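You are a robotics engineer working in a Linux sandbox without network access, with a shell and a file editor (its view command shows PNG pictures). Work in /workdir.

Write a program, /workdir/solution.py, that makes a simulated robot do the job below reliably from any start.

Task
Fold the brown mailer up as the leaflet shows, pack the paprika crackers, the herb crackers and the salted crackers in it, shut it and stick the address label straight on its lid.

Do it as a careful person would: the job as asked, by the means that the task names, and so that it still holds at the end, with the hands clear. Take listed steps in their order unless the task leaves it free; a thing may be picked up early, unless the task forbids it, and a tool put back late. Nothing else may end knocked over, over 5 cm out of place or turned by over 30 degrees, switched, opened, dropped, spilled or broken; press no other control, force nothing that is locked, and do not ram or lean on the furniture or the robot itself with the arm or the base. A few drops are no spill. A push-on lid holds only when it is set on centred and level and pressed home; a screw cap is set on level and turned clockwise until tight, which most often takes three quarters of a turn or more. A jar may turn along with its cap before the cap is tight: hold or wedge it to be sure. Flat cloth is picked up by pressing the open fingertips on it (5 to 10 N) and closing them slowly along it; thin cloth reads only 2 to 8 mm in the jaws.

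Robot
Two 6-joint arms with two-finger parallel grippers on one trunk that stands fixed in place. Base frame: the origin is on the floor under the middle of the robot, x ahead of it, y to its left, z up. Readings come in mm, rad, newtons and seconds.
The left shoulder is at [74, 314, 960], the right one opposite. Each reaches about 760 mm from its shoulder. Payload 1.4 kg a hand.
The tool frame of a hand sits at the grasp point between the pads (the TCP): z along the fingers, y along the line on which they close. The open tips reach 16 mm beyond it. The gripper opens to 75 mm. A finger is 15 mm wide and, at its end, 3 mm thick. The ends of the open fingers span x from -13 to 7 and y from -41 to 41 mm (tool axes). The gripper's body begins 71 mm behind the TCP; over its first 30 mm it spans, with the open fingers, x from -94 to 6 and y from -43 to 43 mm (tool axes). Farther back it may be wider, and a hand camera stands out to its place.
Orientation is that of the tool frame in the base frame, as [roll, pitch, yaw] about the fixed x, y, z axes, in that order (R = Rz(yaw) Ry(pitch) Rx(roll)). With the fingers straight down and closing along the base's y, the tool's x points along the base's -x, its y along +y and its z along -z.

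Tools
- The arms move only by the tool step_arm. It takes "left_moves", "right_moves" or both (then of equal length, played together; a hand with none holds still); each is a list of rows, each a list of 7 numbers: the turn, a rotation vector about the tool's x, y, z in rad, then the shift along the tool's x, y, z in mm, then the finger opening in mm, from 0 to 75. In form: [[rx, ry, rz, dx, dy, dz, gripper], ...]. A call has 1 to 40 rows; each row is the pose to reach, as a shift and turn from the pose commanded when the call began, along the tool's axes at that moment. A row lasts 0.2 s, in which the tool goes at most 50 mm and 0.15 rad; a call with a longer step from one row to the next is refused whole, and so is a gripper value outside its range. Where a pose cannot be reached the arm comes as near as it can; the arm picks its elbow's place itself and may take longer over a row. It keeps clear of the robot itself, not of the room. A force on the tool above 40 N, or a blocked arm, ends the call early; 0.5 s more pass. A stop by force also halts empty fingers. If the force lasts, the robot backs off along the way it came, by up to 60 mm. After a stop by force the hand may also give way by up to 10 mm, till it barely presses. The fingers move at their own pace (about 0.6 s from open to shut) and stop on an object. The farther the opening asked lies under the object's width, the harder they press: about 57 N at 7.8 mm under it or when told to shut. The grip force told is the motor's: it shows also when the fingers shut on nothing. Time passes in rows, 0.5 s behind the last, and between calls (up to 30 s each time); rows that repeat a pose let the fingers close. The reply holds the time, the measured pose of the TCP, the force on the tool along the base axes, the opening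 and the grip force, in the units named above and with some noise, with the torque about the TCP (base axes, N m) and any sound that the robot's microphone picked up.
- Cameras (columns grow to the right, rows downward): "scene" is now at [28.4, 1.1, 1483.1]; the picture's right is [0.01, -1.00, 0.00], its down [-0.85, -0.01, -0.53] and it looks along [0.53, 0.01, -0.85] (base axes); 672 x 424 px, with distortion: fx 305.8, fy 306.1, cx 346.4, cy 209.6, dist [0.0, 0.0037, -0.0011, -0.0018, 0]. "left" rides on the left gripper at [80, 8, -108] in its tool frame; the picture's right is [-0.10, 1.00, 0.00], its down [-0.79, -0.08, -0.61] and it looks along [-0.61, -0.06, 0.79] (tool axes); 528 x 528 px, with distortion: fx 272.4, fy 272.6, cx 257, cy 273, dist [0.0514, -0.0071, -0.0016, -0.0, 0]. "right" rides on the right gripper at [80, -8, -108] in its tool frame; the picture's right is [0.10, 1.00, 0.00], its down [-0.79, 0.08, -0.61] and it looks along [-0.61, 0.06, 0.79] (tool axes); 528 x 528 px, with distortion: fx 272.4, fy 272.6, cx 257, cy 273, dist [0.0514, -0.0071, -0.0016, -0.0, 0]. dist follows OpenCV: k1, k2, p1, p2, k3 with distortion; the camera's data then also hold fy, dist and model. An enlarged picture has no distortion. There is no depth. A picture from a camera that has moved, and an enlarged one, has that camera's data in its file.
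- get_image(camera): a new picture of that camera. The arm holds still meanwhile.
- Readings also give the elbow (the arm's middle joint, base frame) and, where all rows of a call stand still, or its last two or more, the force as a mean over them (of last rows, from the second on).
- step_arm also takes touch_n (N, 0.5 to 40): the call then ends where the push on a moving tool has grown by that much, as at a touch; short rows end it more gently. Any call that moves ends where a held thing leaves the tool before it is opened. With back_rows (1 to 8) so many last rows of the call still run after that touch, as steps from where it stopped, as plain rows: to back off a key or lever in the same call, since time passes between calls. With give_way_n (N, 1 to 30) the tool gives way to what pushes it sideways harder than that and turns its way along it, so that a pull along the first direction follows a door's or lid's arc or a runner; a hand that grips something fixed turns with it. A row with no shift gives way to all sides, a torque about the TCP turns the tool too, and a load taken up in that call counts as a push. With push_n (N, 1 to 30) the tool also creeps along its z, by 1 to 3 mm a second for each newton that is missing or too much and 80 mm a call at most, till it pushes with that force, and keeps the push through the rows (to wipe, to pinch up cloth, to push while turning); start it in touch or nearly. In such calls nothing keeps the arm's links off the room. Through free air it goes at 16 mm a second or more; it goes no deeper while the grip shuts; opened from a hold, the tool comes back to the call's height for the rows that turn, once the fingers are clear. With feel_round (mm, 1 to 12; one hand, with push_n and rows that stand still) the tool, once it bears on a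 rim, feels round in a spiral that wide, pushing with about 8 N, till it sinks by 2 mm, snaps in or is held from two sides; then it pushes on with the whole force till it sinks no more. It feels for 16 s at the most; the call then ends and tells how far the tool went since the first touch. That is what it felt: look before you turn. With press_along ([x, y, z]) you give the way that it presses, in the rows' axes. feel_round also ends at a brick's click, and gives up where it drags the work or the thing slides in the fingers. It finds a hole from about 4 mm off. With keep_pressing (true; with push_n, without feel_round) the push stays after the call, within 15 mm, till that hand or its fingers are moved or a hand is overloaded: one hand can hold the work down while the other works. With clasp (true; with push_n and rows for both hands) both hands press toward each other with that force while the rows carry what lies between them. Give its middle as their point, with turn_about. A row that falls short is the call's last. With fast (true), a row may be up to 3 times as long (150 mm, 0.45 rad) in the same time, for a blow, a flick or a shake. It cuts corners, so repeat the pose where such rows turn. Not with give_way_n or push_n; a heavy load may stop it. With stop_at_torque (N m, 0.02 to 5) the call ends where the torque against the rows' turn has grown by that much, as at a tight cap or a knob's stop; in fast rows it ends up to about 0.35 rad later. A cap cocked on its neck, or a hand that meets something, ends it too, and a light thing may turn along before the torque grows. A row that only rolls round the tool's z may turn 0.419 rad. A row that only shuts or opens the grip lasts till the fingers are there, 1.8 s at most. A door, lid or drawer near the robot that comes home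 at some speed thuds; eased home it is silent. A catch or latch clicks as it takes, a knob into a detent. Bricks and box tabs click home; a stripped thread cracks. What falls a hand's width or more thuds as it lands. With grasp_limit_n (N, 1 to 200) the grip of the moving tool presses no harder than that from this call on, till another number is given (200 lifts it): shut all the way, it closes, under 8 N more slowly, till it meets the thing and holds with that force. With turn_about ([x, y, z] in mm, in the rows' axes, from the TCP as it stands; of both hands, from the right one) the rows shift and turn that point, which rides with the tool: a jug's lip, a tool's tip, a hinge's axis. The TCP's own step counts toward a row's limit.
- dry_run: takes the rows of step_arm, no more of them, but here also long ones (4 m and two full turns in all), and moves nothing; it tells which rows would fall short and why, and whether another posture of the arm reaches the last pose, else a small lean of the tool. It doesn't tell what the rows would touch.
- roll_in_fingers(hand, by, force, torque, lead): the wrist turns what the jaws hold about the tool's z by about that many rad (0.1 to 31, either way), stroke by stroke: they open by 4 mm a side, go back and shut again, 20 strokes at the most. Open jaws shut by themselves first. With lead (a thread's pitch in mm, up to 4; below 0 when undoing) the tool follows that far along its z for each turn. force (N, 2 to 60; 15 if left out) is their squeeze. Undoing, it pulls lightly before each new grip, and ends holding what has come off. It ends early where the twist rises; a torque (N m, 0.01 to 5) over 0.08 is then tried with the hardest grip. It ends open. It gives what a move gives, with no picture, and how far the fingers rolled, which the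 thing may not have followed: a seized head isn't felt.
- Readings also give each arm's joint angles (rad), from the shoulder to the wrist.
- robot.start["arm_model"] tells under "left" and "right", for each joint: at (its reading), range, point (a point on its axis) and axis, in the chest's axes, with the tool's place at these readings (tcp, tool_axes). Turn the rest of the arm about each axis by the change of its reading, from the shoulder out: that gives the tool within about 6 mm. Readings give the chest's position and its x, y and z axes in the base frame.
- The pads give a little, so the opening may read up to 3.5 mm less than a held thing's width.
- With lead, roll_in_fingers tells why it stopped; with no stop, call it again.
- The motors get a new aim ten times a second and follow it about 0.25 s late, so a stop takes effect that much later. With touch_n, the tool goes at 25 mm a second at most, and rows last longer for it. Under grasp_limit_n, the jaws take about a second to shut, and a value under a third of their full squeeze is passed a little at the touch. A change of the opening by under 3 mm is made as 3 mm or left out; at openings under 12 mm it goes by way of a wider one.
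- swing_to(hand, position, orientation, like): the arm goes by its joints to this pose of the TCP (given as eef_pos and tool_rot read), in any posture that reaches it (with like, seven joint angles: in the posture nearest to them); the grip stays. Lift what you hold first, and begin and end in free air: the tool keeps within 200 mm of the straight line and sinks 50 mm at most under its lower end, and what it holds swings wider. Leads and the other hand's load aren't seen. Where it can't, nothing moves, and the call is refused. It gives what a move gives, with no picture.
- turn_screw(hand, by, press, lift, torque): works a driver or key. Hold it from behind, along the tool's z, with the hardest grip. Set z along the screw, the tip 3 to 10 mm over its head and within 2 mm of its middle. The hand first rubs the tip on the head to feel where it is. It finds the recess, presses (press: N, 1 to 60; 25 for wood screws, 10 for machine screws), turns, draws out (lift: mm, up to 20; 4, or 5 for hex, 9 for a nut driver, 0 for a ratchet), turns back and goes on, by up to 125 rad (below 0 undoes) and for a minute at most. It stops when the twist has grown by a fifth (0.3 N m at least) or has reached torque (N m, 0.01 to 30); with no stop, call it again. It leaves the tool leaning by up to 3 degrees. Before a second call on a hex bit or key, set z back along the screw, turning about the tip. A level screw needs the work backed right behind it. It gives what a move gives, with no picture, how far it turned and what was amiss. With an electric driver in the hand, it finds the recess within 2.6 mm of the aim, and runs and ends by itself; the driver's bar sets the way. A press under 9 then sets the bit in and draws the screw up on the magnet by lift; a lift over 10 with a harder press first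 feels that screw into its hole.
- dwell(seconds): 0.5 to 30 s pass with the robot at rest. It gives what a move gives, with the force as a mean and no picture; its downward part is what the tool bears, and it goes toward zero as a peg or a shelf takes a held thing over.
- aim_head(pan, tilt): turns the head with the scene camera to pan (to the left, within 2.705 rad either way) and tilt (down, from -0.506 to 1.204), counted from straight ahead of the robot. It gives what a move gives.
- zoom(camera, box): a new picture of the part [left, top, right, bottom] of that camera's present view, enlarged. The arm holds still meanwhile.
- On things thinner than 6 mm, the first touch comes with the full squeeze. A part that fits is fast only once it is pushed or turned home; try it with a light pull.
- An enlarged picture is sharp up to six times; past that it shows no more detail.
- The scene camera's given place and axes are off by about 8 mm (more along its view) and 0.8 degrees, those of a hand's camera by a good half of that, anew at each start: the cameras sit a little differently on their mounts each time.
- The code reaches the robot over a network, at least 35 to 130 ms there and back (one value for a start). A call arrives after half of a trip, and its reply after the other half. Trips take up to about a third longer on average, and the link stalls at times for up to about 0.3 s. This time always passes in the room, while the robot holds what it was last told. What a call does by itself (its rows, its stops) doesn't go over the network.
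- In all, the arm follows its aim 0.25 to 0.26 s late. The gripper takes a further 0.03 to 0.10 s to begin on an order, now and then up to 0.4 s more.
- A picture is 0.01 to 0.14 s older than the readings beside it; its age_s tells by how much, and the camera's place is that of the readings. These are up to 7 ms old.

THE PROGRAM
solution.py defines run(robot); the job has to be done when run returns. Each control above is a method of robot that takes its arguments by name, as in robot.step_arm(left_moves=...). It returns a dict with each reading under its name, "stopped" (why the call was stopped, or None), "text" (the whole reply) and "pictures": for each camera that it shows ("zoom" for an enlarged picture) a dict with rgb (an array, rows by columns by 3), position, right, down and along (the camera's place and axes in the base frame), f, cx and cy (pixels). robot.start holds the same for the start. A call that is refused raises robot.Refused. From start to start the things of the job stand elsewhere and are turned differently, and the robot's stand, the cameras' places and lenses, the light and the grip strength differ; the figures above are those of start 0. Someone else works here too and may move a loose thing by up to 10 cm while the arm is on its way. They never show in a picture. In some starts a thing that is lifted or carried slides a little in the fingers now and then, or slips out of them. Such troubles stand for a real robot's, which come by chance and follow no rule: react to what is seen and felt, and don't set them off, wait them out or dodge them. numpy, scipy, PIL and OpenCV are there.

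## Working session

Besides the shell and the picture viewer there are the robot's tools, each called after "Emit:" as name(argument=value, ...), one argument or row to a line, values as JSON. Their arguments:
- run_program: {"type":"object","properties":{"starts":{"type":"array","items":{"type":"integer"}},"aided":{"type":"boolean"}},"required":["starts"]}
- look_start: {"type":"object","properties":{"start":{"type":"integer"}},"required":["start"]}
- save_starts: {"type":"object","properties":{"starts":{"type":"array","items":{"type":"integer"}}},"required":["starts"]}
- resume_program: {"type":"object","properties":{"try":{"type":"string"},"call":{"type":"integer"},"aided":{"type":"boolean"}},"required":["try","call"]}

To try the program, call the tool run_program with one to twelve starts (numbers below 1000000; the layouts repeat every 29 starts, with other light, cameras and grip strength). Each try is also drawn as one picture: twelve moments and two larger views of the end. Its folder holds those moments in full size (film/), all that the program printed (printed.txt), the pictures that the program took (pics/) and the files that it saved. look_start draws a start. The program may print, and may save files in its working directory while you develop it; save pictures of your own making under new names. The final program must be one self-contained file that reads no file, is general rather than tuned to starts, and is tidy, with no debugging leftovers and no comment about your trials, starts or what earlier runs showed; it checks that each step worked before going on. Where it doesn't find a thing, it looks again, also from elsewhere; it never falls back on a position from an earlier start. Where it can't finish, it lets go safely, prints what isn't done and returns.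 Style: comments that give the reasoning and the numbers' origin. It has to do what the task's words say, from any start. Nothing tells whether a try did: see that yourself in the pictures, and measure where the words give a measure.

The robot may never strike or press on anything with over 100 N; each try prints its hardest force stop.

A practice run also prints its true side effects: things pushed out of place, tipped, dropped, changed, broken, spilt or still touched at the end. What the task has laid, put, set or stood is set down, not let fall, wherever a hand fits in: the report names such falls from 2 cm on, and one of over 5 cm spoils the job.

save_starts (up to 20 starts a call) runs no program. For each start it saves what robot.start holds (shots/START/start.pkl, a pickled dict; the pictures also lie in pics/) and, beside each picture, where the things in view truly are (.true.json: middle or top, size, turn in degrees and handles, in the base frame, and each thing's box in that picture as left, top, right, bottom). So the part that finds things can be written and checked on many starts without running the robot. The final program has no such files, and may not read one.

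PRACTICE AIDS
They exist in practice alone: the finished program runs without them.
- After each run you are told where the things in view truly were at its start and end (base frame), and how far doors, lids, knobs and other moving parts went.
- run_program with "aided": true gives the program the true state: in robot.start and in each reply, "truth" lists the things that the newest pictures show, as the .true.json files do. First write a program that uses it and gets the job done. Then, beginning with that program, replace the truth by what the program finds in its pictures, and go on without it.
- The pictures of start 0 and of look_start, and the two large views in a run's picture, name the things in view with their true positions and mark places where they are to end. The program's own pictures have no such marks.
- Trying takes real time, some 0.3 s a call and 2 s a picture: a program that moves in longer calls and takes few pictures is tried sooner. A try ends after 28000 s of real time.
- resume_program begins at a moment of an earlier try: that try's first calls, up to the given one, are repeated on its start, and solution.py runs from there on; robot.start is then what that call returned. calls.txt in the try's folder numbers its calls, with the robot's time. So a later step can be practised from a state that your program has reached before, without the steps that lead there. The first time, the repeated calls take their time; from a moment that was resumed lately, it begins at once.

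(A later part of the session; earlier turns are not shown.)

```bash
cd /workdir; cat m/i_pack.py m/x_dev.py
```

```text
# ------------------------------------------------------------------ packing

# The boxes lie side by side, clear of the walls where the lid's wings and tuck flap go in.
# The middle one goes first, since the fingers need a free side to open in.
SLOTS = (0, -49, 49)
PACKER = 'left'  # the tray stands on the left


def box_grip(P, R):
    """For a box with the middle of its underside at P: the hand leans back, away from the upright lid."""
    return at(P + R @ [5, 0, 7], R @ rot(Y, -35) @ DOWN, 62)


def slot_grip(y):
    """At the sides the hand rolls inward a little, so that its outer finger clears the wall."""
    return opened(box_grip(np.array([4, y, CARD + 2.5 * abs(np.sign(y))]), rot(X, 7 * np.sign(y))), 0)


def set_in(job, y):
    grip = slot_grip(y)
    job.move(PACKER, shifted(grip, [-25, 0, 100]))
    job.expect_grip(PACKER, 37, 46)
    job.go({PACKER: [shifted(grip, [-20, 0, 70]), shifted(grip, 15 * Z)]}, 20)
    job.go({PACKER: [grip, at(force=-Z)]}, 5)
    job.go({PACKER: [at(opening=47)] * 3 + [at(grip.P + [-15, 0, 60]), at(grip.P + [-40, 0, 95])]}, 20)


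def best_grip(job, box):
    """The better of the two ways round to grip a box (x, y, height of its underside, turn); None if neither does."""
    P, best = job.axes.T @ (box[:3] - job.origin), (None, 8)
    for turn in (0, 180):
        grip = box_grip(P, rot(Z, box[3] + turn - job.place[2]))
        q, room = job.arms[PACKER].solve(job.origin + (grip.P + [[0, 0, 0], [0, 0, 55]]) @ job.axes.T, job.axes @ grip.R)
        score = min(150 * room.min(), 25, hand_gap(grip.P, grip.R, 50, card_points(job.angles, ['base'])) + 8,
                    block_gap(job.arms[PACKER].balls(q[0], 62), TRUNK).min() - 35) - grip.R[0, 0]
        best = max(best, (grip, score), key=lambda pair: pair[1])
    return best[0]


def pull_closer(job, box):
    """A box beyond the grip's reach is raked toward the robot; leaning forward, the arm reaches further."""
    R = rot(Z, (box[3] + 135) % 90 - 45 - job.place[2])
    depth = CRACKERS[0] if abs(cos(box[3])) > 0.7 else CRACKERS[1]
    P = job.axes.T @ (box[:3] - job.origin) + R @ [depth / 2 + 14, 0, 8]
    rake = at(P, R @ rot(Y, -42) @ DOWN, 32)
    job.move(PACKER, shifted(rake, [-15, 0, 45]))
    job.go({PACKER: [shifted(rake, 16 * Z), rake]}, 8)
    end = shifted(rake, -R[:, 0] * np.clip(box[0] - 535, 40, 130))
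    job.go({PACKER: [end, shifted(end, [12, 0, 8]), shifted(end, [12, 0, 60])]}, 12)


def pack_one(job):
    """Pack the next box; one that is out of reach waits till those in front of it are gone."""
    if any(job.holds.values()) or not job.packed:
        if not any(job.holds.values()):
            take_side(job, PACKER)
        bring(job, lambda job: (job.release(), [set_in(job, y) for y in SLOTS], job.release(), hold_lid(job, CLOSER)))
        job.release()
    job.park()
    job.look()
    boxes = {name: job.find_box(name) for name in BOXES if name not in job.packed}
    grips = {name: best_grip(job, box) for name, box in boxes.items()}
    name = next((name for name in grips if grips[name]), None)
    if name is None:
        return pull_closer(job, min(boxes.values(), key=lambda box: box[0]))
    box, grip = boxes[name], grips[name]
    for _ in range(3):
        job.move(PACKER, shifted(grip, 55 * Z))
        seen = job.find_box_below(name, box)
        grip = seen is not None and best_grip(job, seen)
        if not grip:
            raise Trouble(f'the {name} crackers are no longer where they were')
        box, moved = seen, norm(seen[:2] - box[:2])
        if moved < 15:
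            break
    job.go({PACKER: [shifted(grip, 25 * Z), grip]}, 15)
    job.go({PACKER: [opened(grip, 0)] * 2}, grasp_limit_n=12)  # holds 25 g well and does not dent the box
    job.expect_grip(PACKER, 37, 46)
    job.go({PACKER: [at(grip.P + 60 * Z)]}, 20)
    job.arms[PACKER].burden = 45
    slot = next(y for y in SLOTS if y not in job.packed.values())
    set_in(job, slot)
    job.arms[PACKER].burden = 0
    job.packed[name] = slot
    job.park()
    job.check_packed()


# ------------------------------------------------------------------ the lid

HINGE = np.array([WALL_X, 0, CARD / 2 + LID_X - WALL_X])  # of the lid, once the back wall stands
WING_GRIP = 62, 110, 64  # up, y and slant for lid_grip


def hold_lid(job, hand):
    job.look('lid')
    take(job, hand, lid_grip(hand, 'lid', job.angles, 60, 72, 65), 'lid', 36, 80)
    job.go({hand: [lid_grip(hand, 'lid', {}, 60, 72, 65)]})
    job.angles['lid'] = 0


def twist_flap(job, hand, flap, grip, furthest, force):
    """Grip a flap and turn it about its crease as far as the wrist goes."""
    def way(angle):
        return lid_grip(hand, flap, {flap: angle}, *grip)
    take(job, hand, way(job.angles[flap]), flap, 32, 55)
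    job.go({hand: [loaded(way(angle), force) for angle in np.linspace(job.angles[flap], furthest, 7)[1:]]}, turn=0.13)
    job.go({hand: [way(furthest * share) for share in (0.85, 0.7, 0.56)]}, turn=0.13)
    let_go(job, hand, 24, 45)
    job.angles[flap] = furthest / 2


def lid_pinch(hand, y, opening=0, push=0, lid=0):
    """Jaws round the lid from its side, the rear finger close behind it. The closer grips high enough for its
    camera to pass over the feeder, the other hand low enough to stay clear of the folding tuck flap."""
    up, y, slant = (62, y + 6, 65) if hand == CLOSER else (50, y, 74)
    way = lid_grip(hand, 'lid', {'lid': lid}, up, y, slant, max(0, opening / 2 - 8.5))
    return at(way.P, way.R, opening, -SIDE[hand] * push * Y)


def fold_wing(job, hand):
    """A wing has to rest beyond square to pass inside the side wall, so it is creased and then squeezed flat on the lid."""
    wing = hand + ' wing'
    if job.angles[wing] < 35:
        twist_flap(job, hand, wing, WING_GRIP, 93, -1.5 * Z)
        job.go({hand: [drawn_back(lid_grip(hand, wing, {wing: 25}, *WING_GRIP), 60, 30), lid_pinch(hand, 145, 36)]}, 20, 0.13)
    else:
        job.move(hand, lid_pinch(hand, 150, 36))
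    job.look()
    job.go({hand: [lid_pinch(hand, 140, 36), lid_pinch(hand, 112, 36, 1), lid_pinch(hand, 85, 36, 3.5),
                   lid_pinch(hand, 60, 36, 3)]}, 12)
    job.go({hand: [lid_pinch(hand, 60, 18, 1)] * 2 + [lid_pinch(hand, 60)] * 3})
    job.expect_grip(hand, 5, 14)
    job.angles[wing], job.holds[hand] = 172, 'lid and wing'


def lid_axes(slope, tuck):
    """For a lid that slopes up toward the robot: its far crease, the lid's and the tuck flap's direction and outer normal."""
    along, out = np.array([-cos(slope), 0, sin(slope)]), np.array([sin(slope), 0, cos(slope)])
    return (HINGE + (TUCK_X - LID_X) * along, along, out,
            along * cos(tuck) - out * sin(tuck), along * sin(tuck) + out * cos(tuck))


def across_lid(hand, tilt):
    """Jaws that close along x, tilted toward the robot; leaning aside makes room for the other hand."""
    return rot(Y, -tilt) @ rot(X, -SIDE[hand] * 15) @ rot(Z, -SIDE[hand] * 90) @ DOWN


def knee(hand, slope, tuck, on_lid, on_flap, force=(0, 0, 0)):
    """Astride the tuck flap's crease: one fingertip on the lid, one on the flap, so far from the crease."""
    crease, along, out, flap, flap_out = lid_axes(slope, tuck)
    rear, fore = crease - on_lid * along + CARD / 2 * out, crease + on_flap * flap + CARD / 2 * flap_out
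    span = rear - fore
    tilt = max(6, np.degrees(np.arctan2(span[2], span[0])))
    return at(fore + norm(span) / 2 * rot(Y, -tilt) @ X + SIDE[hand] * 12 * Y, across_lid(hand, tilt), norm(span), force)


def fold_tuck(job, hand):
    """The holder lowers the lid; the other hand then bends the tuck flap well past square."""
    holder = other(hand)

    def held(way, newtons, pushed=at(Z)):
        force = -newtons * Z - pushed.load[:3] * [0.5, 0, 0.5]
        moment = np.cross(way.P - HINGE, force) + np.cross(pushed.P - HINGE, pushed.load[:3])
        return loaded(way, force, -(0.14 + moment[1] / 1000) * Y)  # 0.14 N m keeps the lid's own crease bent
    job.go({holder: [held(lid_pinch(holder, 60, lid=lid), 6) for lid in np.linspace(5, 53, 6)]})
    job.angles['lid'] = 53
    job.look('lid', 'tuck')
    slope, tuck, grip = 90 - job.angles['lid'], job.angles['tuck'], job.aim(holder)
    job.move(hand, drawn_back(knee(hand, slope, tuck, 24, 38), 45))
    job.go({hand: [drawn_back(knee(hand, slope, tuck, 24, 38), 4)]}, 15)
    ways = []
    for angle, on_lid, on_flap, lid_push, flap_push in (
            (tuck, 24, 38, 1, 0), (tuck + 8, 24, 38, 1.5, 2), (55, 24, 38, 1.5, 3), (65, 24, 38, 1.5, 3.5), (75, 24, 38, 1.5, 3.5),
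            (85, 26, 38, 1.5, 3), (95, 28, 37, 2, 2.5), (105, 30, 35, 2, 2), (120, 34, 34, 3, 2)):
        _, _, out, _, flap_out = lid_axes(slope, angle)
        ways.append(knee(hand, slope, max(angle, tuck), on_lid, on_flap, -lid_push * out - flap_push * flap_out))
    job.go({hand: ways, holder: [held(grip, 8, way) for way in ways]}, 6)
    job.go({hand: [drawn_back(ways[-1], 60, 60)], holder: [held(grip, 4)]}, 15)
    job.angles['tuck'] = 53
    job.move(hand)
    grip = lid_pinch(holder, 60, lid=20)
    job.go({holder: [lid_pinch(holder, 60, lid=38), grip]})
    job.go({holder: [opened(shifted(grip, -12 * X), 36)] * 3 + [drawn_back(shifted(grip, -12 * X), 90, 36)]}, 15)
    job.holds[holder] = None
    job.angles.update({'lid': 25, holder + ' wing': 103})


def leave_lid(job, hand):
    job.go({hand: [lid_pinch(hand, 60, 24)] * 2 + [lid_pinch(hand, 90, 30), lid_pinch(hand, 150, 30)]}, 20)
    job.holds[hand], job.angles[hand + ' wing'] = None, 103


def fold_lid_flaps(job, closer):
    """The closer holds the lid at first; the hands then take turns, each holding while it squeezes its wing."""
    second = other(closer)
    bear(job, closer, 5)
    job.look('tuck', 'left wing', 'right wing')
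    if job.angles['tuck'] < 28:
        twist_flap(job, second, 'tuck', (TUCK_X - LID_X + 30, 42, 42), 74, (0, 0, 0))
    fold_wing(job, second)
    bear(job, second, 6)
    let_go(job, closer, 30, 75)
    job.look(closer + ' wing')
    fold_wing(job, closer)
    leave_lid(job, closer)
    fold_tuck(job, closer)


def prepare_lid(job):
    job.release()
    job.go({PACKER: [at(opening=30)]}, grasp_limit_n=200)
    hold_lid(job, CLOSER)
    bring(job, lambda job: (fold_lid_flaps(job, CLOSER), close_lid(job, CLOSER)))
    fold_lid_flaps(job, CLOSER)
    job.park()
    job.look('lid', 'tuck', 'left wing', 'right wing')


def close_lid(job, hand):
    """Pushing the tuck flap toward the lid's hinge folds it without lowering the lid; so it gets behind the front wall."""
    helper, s = other(hand), SIDE[hand]
    slope, tuck = 90 - job.angles['lid'], job.angles['tuck']

    def push(slope, tuck, on_lid, on_flap, ahead, down):
        return knee(hand, slope, tuck, on_lid, on_flap, (ahead, 0, -down))

    def backstop(gap, newtons=0):
        return at([WALL_X + 7.5 + gap, s * 12, 42], rot(Y, -8) @ rot(X, s * 48) @ rot(Z, s * 90) @ DOWN, 0, -newtons * X)

    def press(slope, tilt, on_lid, opening, newtons, gap=0):
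        crease, along, out, _, _ = lid_axes(slope, 0)
        P = crease - on_lid * along + (CARD / 2 + gap) * out - opening / 2 * rot(Y, -tilt) @ X + s * 12 * Y
        return at(P, across_lid(hand, tilt), opening, -newtons * out)
    job.move(hand, drawn_back(push(slope, tuck, 24, 40, 0, 0), 40))
    job.go({hand: [drawn_back(push(slope, tuck, 24, 40, 0, 0), 4)]}, 20)
    job.go({hand: [push(slope, tuck, 24, 40, 0, 1), push(slope / 2 + 19, tuck + 8, 24, 40, 0, 2),
                   push(38, tuck + 12, 24, 40, 0, 2)]}, 8)
    job.angles.update(lid=54, tuck=tuck + 10)
    job.move(helper, backstop(25))
    job.go({helper: [backstop(2)]}, 10)
    stages = ((37, 80, 25, 39, 1, 2), (36, 92, 27, 38, 2.5, 2), (35, 102, 30, 37, 3.5, 1.5), (35, 110, 32, 36, 4.5, 1.5),
              (29, 110, 32, 34, 4.5, 2), (24, 110, 32, 30, 4.5, 2), (19, 108, 30, 25, 4, 2.5))
    job.go({hand: [push(*stage) for stage in stages], helper: [backstop(0, stage[4]) for stage in stages]}, 5)
    job.go({hand: [push(19, 108, 30, 25, 0, 2.5), press(19, 25, 28, 55, 3), press(10, 22, 25, 75, 4), press(0, 22, 22, 75, 6),
                   press(0, 22, 22, 75, 9)], helper: [backstop(0)] * 2 + [backstop(15)]}, 6)
    job.go({hand: [press(0, 22, 22, 75, 0), press(0, 22, 22, 75, 0, 70)]}, 12)
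    job.angles.update(lid=90, tuck=89)


def shut(job):
    job.release()
    close_lid(job, CLOSER)
    job.park()
    job.look('lid', 'tuck', 'left wing', 'right wing')


# ------------------------------------------------------------------ the label

CLOSER = LABELLER = 'right'  # the feeder stands on the right
LABEL_SPOT = np.array([2, -20, HINGE[2] + CARD / 2])  # as on the leaflet, beside the print on the lid
BITE = 25.0  # the fingertips grip this far in front of the label's middle, on the part that overhangs the feeder


def label_grip(middle, axes, tilt):
    return at(middle - BITE * axes[:, 0], axes @ rot(Y, tilt) @ frame(X, Z), 0)


def peel_label(job):
    hand, arm = LABELLER, job.arms[LABELLER]
    for _ in range(3):
        place = job.find_label()
        middle = job.axes.T @ [*(place - job.place)[:2], FEEDER[2]]
        grips = [label_grip(middle, rot(Z, place[2] - job.place[2]), tilt) for tilt in (30, 40, 50, 60)]
        # A flat grip bends the label least, but near the shoulder only a steep one can be reached.
        grip = max(grips, key=lambda way: min(0.15, arm.solve(job.origin + job.axes @ drawn_back(way, 45).P,
                                                              job.axes @ way.R)[1]))
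        job.move(hand, drawn_back(grip, 45, 44))
        if norm(job.find_label()[:2] - place[:2]) < 3:
            break
    job.go({hand: [opened(grip, 44)] + [grip] * 3}, 10)
    job.holds[hand] = 'label'
    job.go({hand: [shifted(grip, [-3, 0, 12]), shifted(grip, [-5, 0, 30])]}, 5)
    job.go({hand: [shifted(grip, [-5, 0, 90])]}, 15)


def stick_label(job):
    """The label's far end touches first; the other hand holds it down while the sticky jaws come away."""
    hand, helper = LABELLER, other(LABELLER)
    grip = label_grip(LABEL_SPOT, np.eye(3), 30)
    finger = at(LABEL_SPOT + [21, 14, 0], rot(X, -50) @ rot(Y, -5) @ rot(Z, -90) @ DOWN, 0)
    job.move(hand, shifted(grip, [5, 0, 75]))
    job.go({hand: [shifted(grip, [8, 0, 36])]}, 8)
    job.go({hand: [shifted(grip, [4, 0, 20]), shifted(grip, [1, 0, 6])]}, 4)
    job.move(helper, shifted(finger, [0, 20, 50]))
    job.go({helper: [shifted(finger, 10 * Z)]}, 15)
    job.go({helper: pressing(finger.P, 9)}, 3)
    job.go({hand: [at(opening=8)] * 2 + [at(grip.P + [-10, 0, 8]), at(grip.P + [-35, 0, 12])]}, 4)
    job.holds[hand] = None
    job.go({hand: [at(grip.P + [-55, -20, 50])], helper: [finger, shifted(finger, 12 * Z)]}, 15)
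    job.move(hand)


def press_label(job):
    hand, R = other(LABELLER), rot(X, -20) @ rot(Y, -10) @ DOWN
    job.move(hand, at(LABEL_SPOT + [32, 0, 25], R, 0))
    for x in (32, 16, 0, -16, -32):  # from the end that sticks already
        P = LABEL_SPOT + x * X
        job.go({hand: [at(P + 12 * Z), at(P + 4 * Z)] + pressing(P, 7) + [at(P), at(P + 12 * Z)]}, 12)


def put_label_on(job):
    if job.holds[LABELLER] != 'label':
        job.park()
        job.look()
        peel_label(job)
    job.arms[LABELLER].burden = 70
    stick_label(job)
    job.arms[LABELLER].burden = 0
    job.labelled = True
    press_label(job)


import pickle, sys, time, traceback, os
LOG=open('log.txt','w')
np.set_printoptions(precision=1,suppress=True,linewidth=200)
def log(*a): print(*a,file=LOG,flush=True)
NAMES={'front wall':'front','back wall':'back','lid':'lid','tuck flap':'tuck'}
for _h in SIDE: NAMES.update({f'{_h} {a}':f'{_h} {b}' for a,b in (('outer wall','outer'),('wall top','top'),('inner wall','inner'),('front ear','front ear'),('back ear','back ear'),('lid wing','wing'))})
def short(k): return ''.join(w[0] for w in k.split()) if ' ' in k else k[0].upper()
class Spy:
    def __init__(s,r): s.r=r; s.start=r.start; s.Refused=r.Refused; s.n=0; s.T={}; s.fresh={}; s.note(r.start)
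    def note(s,rep):
        s.fresh={t['name']:t for t in rep.get('truth',[])}; s.T.update(s.fresh)
    def __getattr__(s,name):
        f=getattr(s.r,name)
        def call(**k):
            s.n+=1; rep=f(**k); s.note(rep); return rep
        return call
def where():
    f=[x.name for x in traceback.extract_stack() if x.name not in('bring_and','<lambda>','work','go','play','send','run','work_through','look','dev_work','<module>','call','where','main','look_afresh')]
    return '/'.join(f[-2:])
class DevJob(Job):
    gauge=None; shown=None; looks=0
    def true_state(s,T=None):
        T=s.robot.T if T is None else T; m=T.get('brown mailer'); pl=None
        if m and s.gauge is not None:
            t0,c0=s.gauge; p=np.array([*m['centre'][:2],m['yaw']+90.]); pl=np.r_[c0[:2]+rot(Z,c0[2]-t0[2])[:2,:2]@(p-t0)[:2],(p[2]+c0[2]-t0[2]+90)%180-90]
        return pl,{NAMES[k[13:]]:float(t['now']) for k,t in T.items() if k[13:] in NAMES and 'now' in t}
    def changes(s):
        if s.gauge is None: return ''
        pl,a=s.true_state(); o=[]; s.shown=s.shown or {}
        for k,v in a.items():
            if abs(v-s.shown.get(k,0))>2.5: s.shown[k]=v; o.append('%s=%d'%(short(k),v))
        d=np.r_[((pl-s.place)[:2])@s.axes[:2,:2],pl[2]-s.place[2],s.robot.T['brown mailer']['tilt']]
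        if np.abs(d-s.shown.get('d',0)).max()>1.9: s.shown['d']=d; o.append('off(%d,%d,%d) tilt %d'%tuple(np.round(d)))
        for k,t in s.robot.T.items():
            if 'mailer' not in k and 'centre' in t:
                v=np.r_[t['centre'],t.get('yaw',0),t.get('tilt',0)]
                if k in s.shown and np.abs(v-s.shown[k]).max()>2.5:
                    m=s.robot.T['brown mailer']; l=rot(Z,m['yaw']+90).T@(v[:3]-[*m['centre'][:2],740]); o.append('%s(%d,%d,%d|%d,%d)'%(k.split()[0][:5],*l,(v[3]-m['yaw']+180)%180-90,v[4])); s.shown[k]=v
                s.shown.setdefault(k,v)
        return ' '.join(o)
    def send(s,rows,options):
        hs=list(rows); n=len(rows[hs[0]]); h0=len(s.heard)
        try: return super().send(rows,options)
        finally:
            o=[]
            for h in hs:
                w=s.waypoint(h,s.true_joints(h),0); a=s.aim(h); F=s.axes.T@s.reply[h+'_ft_force']
                o.append('%s(%d,%d,%d) e(%d,%d,%d) F(%d,%d,%d) w%.1f'%(h[0].upper(),*np.round(a.P),*np.round(w.P-a.P),*np.round(F),s.width(h)))
            if s.gauge is not None: log('%d %.0fs %s x%d'%(s.robot.n,s.reply['time'],where(),n),*o,s.changes(),s.heard[h0:],'STOP '+s.reply['stopped'][:90] if s.reply['stopped'] else '',*[k for k in s.reply if 'out of reach' in k])
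    def carry(s,hand,place,way=None): log('carry',hand,s.place,'->',np.array(place)); super().carry(hand,place,way)
    def survey(s):
        key='/workdir/cache/%d_%d_%d.pkl'%tuple(np.round(s.robot.start['left_eef_pos'])+np.round(s.robot.start['right_eef_pos']))
        key=key.replace('.pkl','_%d.pkl'%int(s.robot.start['pictures']['scene']['f']*10))
        if CFG.get('cache') and os.path.exists(key):
            for hand in sorted(SIDE, key=lambda hand: -SIDE[hand] * s.reply[hand + '_eef_pos'][1]): s.swing(hand,park_joints(SIDE[hand]))
            s.robot.aim_head(pan=0,tilt=HEAD_TILT); rows={h:a.row for h,a in s.arms.items()}; rep=s.reply
            s.restore(pickle.load(open(key,'rb'))); s.reply=rep; s.overview()
            for h,a in s.arms.items(): a.rest_at(rows[h].command,75)
        else:
            super().survey(); pickle.dump(s.state(),open('survey.pkl','wb')); open('key.txt','w').write(key)
        m=s.robot.T.get('brown mailer')
        if m: s.gauge=np.array([*m['centre'][:2],m['yaw']+90.]),s.place.copy(); log('gauge',*s.gauge,'table',s.table_z,s.edge_x,{k:b.centre for k,b in s.things.items()})
    def state(s):
        d={k:v for k,v in s.__dict__.items() if k not in('robot','arms','reply','things','scene')}
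        d['arms']={h:{k:(tuple(v) if k=='row' else v) for k,v in a.__dict__.items()} for h,a in s.arms.items()}
        d['things']={k:tuple(b) for k,b in s.things.items()}; d['reply']={k:v for k,v in s.reply.items() if k not in('pictures','truth')}
        d['scene']=dict(s.scene.__dict__,rgb=None) if s.scene else None
        return pickle.loads(pickle.dumps(d))
    def restore(s,d):
        d=pickle.loads(pickle.dumps(d))
        for h,a in d.pop('arms').items(): s.arms[h].__dict__.update(a,row=Row(*a['row']))
        s.things={k:Block(*b) for k,b in d.pop('things').items()}; sc=d.pop('scene'); s.scene=View.__new__(View); s.scene.__dict__.update(sc); s.__dict__.update(d)
    def zoom_on(s,*a,**k):
        v=super().zoom_on(*a,**k); s.zooms=None; DevJob.last=v; return v
    def record(s,kind,before,view,**more):
        with open('data.pkl','ab') as f: pickle.dump(dict(kind=kind,n=s.robot.n,where=where(),state=before,view=dict(view.__dict__),true=s.true_state(),fresh=s.true_state(s.robot.fresh),T=dict(s.robot.T),**more),f)
    def hand_view(s,hand):
        v=super().hand_view(hand); s.record('hand',s.state(),v,hand=hand); return v
    def look(s,*doubtful):
        before=s.state()
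        if CFG.get('truth'):
            s.zoom_on(s.card()@s.axes.T+s.origin,35); pl,a=s.true_state(); s.record('look',before,DevJob.last,doubtful=doubtful)
            log(s.robot.n,'LOOK',where(),'place err',pl-s.place,' '.join('%s %d>%d'%(short(k),s.angles[k],v) for k,v in a.items() if abs(v-s.angles[k])>5))
            s.place=pl; s.angles.update(a)
        else:
            c=time.process_time()
            try: super().look(*doubtful)
            finally:
                s.record('look',before,DevJob.last,doubtful=doubtful,got=(s.place.copy(),dict(s.angles))); pl,a=s.true_state()
                if pl is not None: log(s.robot.n,'LOOK',where(),'%.1fs'%(time.process_time()-c),'moved',s.place-before['place'],'err',s.place-pl,' '.join('%s %d>%d(%d)'%(short(k),before['angles'][k],s.angles[k],v) for k,v in a.items() if abs(v-s.angles[k])>4 or k in doubtful))
                else: log(s.robot.n,'LOOK',where(),'moved',s.place-before['place'],' '.join('%s %d>%d'%(short(k),before['angles'][k],v) for k,v in s.angles.items() if abs(v-before['angles'][k])>5 or k in doubtful))
    def next_step(s):
        out=super().next_step()
        def wrap(name,work):
            def dev_work(job):
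                log('=====',name,'call',job.robot.n,'t %.0f'%job.reply['time'],'wall %.0f'%(time.time()-T0),job.place)
                with open('check.pkl','ab') as f: pickle.dump((job.robot.n,name,job.state(),dict(job.robot.T)),f)
                if name==CFG.get('until') or time.time()-T0>CFG.get('wall',1e9): raise Quit(name)
                try: work(job)
                except Trouble as t:
                    log('TROUBLE',name,t); job.troubles=getattr(job,'troubles',0)+1
                    if job.eyes: job.record('trouble',job.state(),job.zoom_on(job.card()@job.axes.T+job.origin,90))
                    if job.troubles>CFG.get('troubles',99): raise Quit(f'{name}: {t}')
                    raise
            return name,dev_work
        return [wrap(*x) for x in out]
class Quit(Exception): pass
def loads(path):
    with open(path,'rb') as f:
        while True:
            try: yield pickle.load(f)
            except EOFError: return
def run(robot):
    global T0; T0=time.time(); spy=Spy(robot); job=DevJob(spy)
    for folder,call in CFG.get('resume',()):
        for n,name,d,T in loads(f'/workdir/runs/{folder}/check.pkl'):
            if n==call and abs(d['reply']['time']-robot.start.get('time',d['reply']['time']))<CFG.get('dt',3) and job.eyes is None: job.restore(d); spy.n=n; spy.T=dict(T,**spy.T); log('resumed',folder,n,name,robot.start.get('time'),d['reply']['time'])
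    try: work_through(job,CFG.get('tries',4)); print('left:',[n for n,_ in job.next_step()][:1],'t %.0f wall %.0f'%(job.reply['time'],time.time()-T0))
    except Quit as q: print('quit at',q,'t %.0f wall %.0f'%(job.reply['time'],time.time()-T0))
    except Exception: log(traceback.format_exc()); print(traceback.format_exc()[-400:])
```

```bash
cd /workdir; ls runs | tail -40 | tr '\n' ' '; echo; for d in runs/07[0-9]_* runs/08*; do echo $d $(stat -c %y $d/calls.txt | cut -c12-19) $(tail -1 $d/calls.txt | cut -c1-50) "|" $(tail -2 $d/printed.txt | tr '\n' ' ' | cut -c1-120); done; grep ===== runs/081_start5/log.txt
```

```text
059_start5 060_start5 061_start5 062_start5 063_start5 064_start5 065_start5 066_start5 067_start5 068_start5 069_start5 070_start5 071_start5 072_start5 073_start5 074_start5 075_start5 076_start5 077_start5 078_start5 079_start0 079_start1 079_start10 079_start13 079_start14 079_start2 079_start3 079_start4 079_start5 079_start6 079_start7 079_start8 080_start0 080_start1 080_start2 080_start5 081_start0 081_start1 081_start2 081_start5 
runs/070_start5 00:00:00 253 516.5 s zoom |
runs/071_start5 00:00:00 280 541.4 s get_image |
runs/072_start5 00:00:00 274 531.5 s get_image | ^^^^^^^^^^^^^^^^^^^^^^^^^^^^^^^^^^^^^^^^^^^^^^^^^^^^^^^^^^ RuntimeError: unreachable left [-9.6 52.1 80.
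runs/073_start5 00:00:00 283 542.3 s get_image |
runs/074_start5 00:00:00 297 575.7 s zoom |
runs/075_start5 00:00:00 33 60.6 s step_arm | ^^^^^^^^^^^^^^^^^^^^^^^^^^^^^^^^^^^^^^^^^^^^^^^^^^^^^^^^^^ RuntimeError: unreachable left [-137.7 106.8
runs/076_start5 00:00:00 41 73.8 s zoom |
runs/077_start5 00:00:00 31 58.1 s zoom | ^^^^^^^^^^^^^^^^^^^^^^^^^^^^^^^^^^^^^^^^^^^^^^^^^^^^^^^^^^ RuntimeError: unreachable left [173.8 110.4
runs/078_start5 00:00:00 37 63.1 s step_arm | ^^^^^^^^^^^^^^^^^^^^^^^^^^^^^^^^^^^^^^^^^^^^^^^^^^^^^^^^^^ RuntimeError: unreachable right [-88.1 -96.9
runs/079_start0 00:00:00 54 72.7 s zoom | 72.7
runs/079_start1 00:00:00 54 74.8 s zoom | 74.7
runs/079_start10 00:00:00 54 77.4 s zoom | 77.3
runs/079_start13 00:00:00 54 72.8 s zoom | 72.8
runs/079_start14 00:00:00 54 72.1 s zoom | 72.0
runs/079_start2 00:00:00 54 63.6 s zoom | 63.5
runs/079_start3 00:00:00 54 75.8 s zoom | 75.7
runs/079_start4 00:00:00 54 68.3 s zoom | 68.2
runs/079_start5 00:00:00 54 72.6 s zoom | 72.6
runs/079_start6 00:00:00 54 70.9 s zoom | 70.7
runs/079_start7 00:00:00 54 76.7 s zoom | 76.6
runs/079_start8 00:00:00 54 73.4 s zoom | 73.3
runs/080_start0 00:00:00 54 75.1 s zoom | TypeError: unsupported operand type(s) for -: 'NoneType' and 'float'
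runs/080_start1 00:00:00 54 74.1 s zoom | TypeError: unsupported operand type(s) for -: 'NoneType' and 'float'
runs/080_start2 00:00:00 54 74.4 s zoom | TypeError: unsupported operand type(s) for -: 'NoneType' and 'float'
runs/080_start5 00:00:00 54 74.0 s zoom | TypeError: unsupported operand type(s) for -: 'NoneType' and 'float'
runs/081_start0 00:00:00 160 344.0 s zoom | quit at raise the right side t 344 wall 1269
runs/081_start1 00:00:00 160 351.4 s zoom | quit at roll the first side wall over t 351 wall 1266
runs/081_start2 00:00:00 176 398.0 s zoom | quit at raise the front wall t 398 wall 1478
runs/081_start5 00:00:00 143 305.9 s zoom | quit at roll the first side wall over: the arm was stopped: stopped in row 4 (right hand): the force on the tool passed
===== survey the table call 0 t 0 wall 0 [0. 0. 0.]
===== raise the back wall call 4 t 2 wall 7 [ 448.4 -117.1    0.5]
===== raise the back wall call 37 t 61 wall 173 [ 400.6 -132.6    2.5]
===== raise the front wall call 49 t 89 wall 252 [ 408.6 -130.5    0.5]
===== fold the left ears in call 61 t 118 wall 364 [ 410.  -140.5  -15. ]
===== fold the right ears in call 73 t 150 wall 503 [ 430.7 -152.3    2.5]
===== raise the left side call 92 t 198 wall 690 [484.2 -91.8 -45.5]
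===== raise the right side call 109 t 231 wall 808 [ 453.7 -145.1  -20.5]
===== roll the first side wall over call 125 t 262 wall 934 [ 407.  -178.5  -20.5]
```

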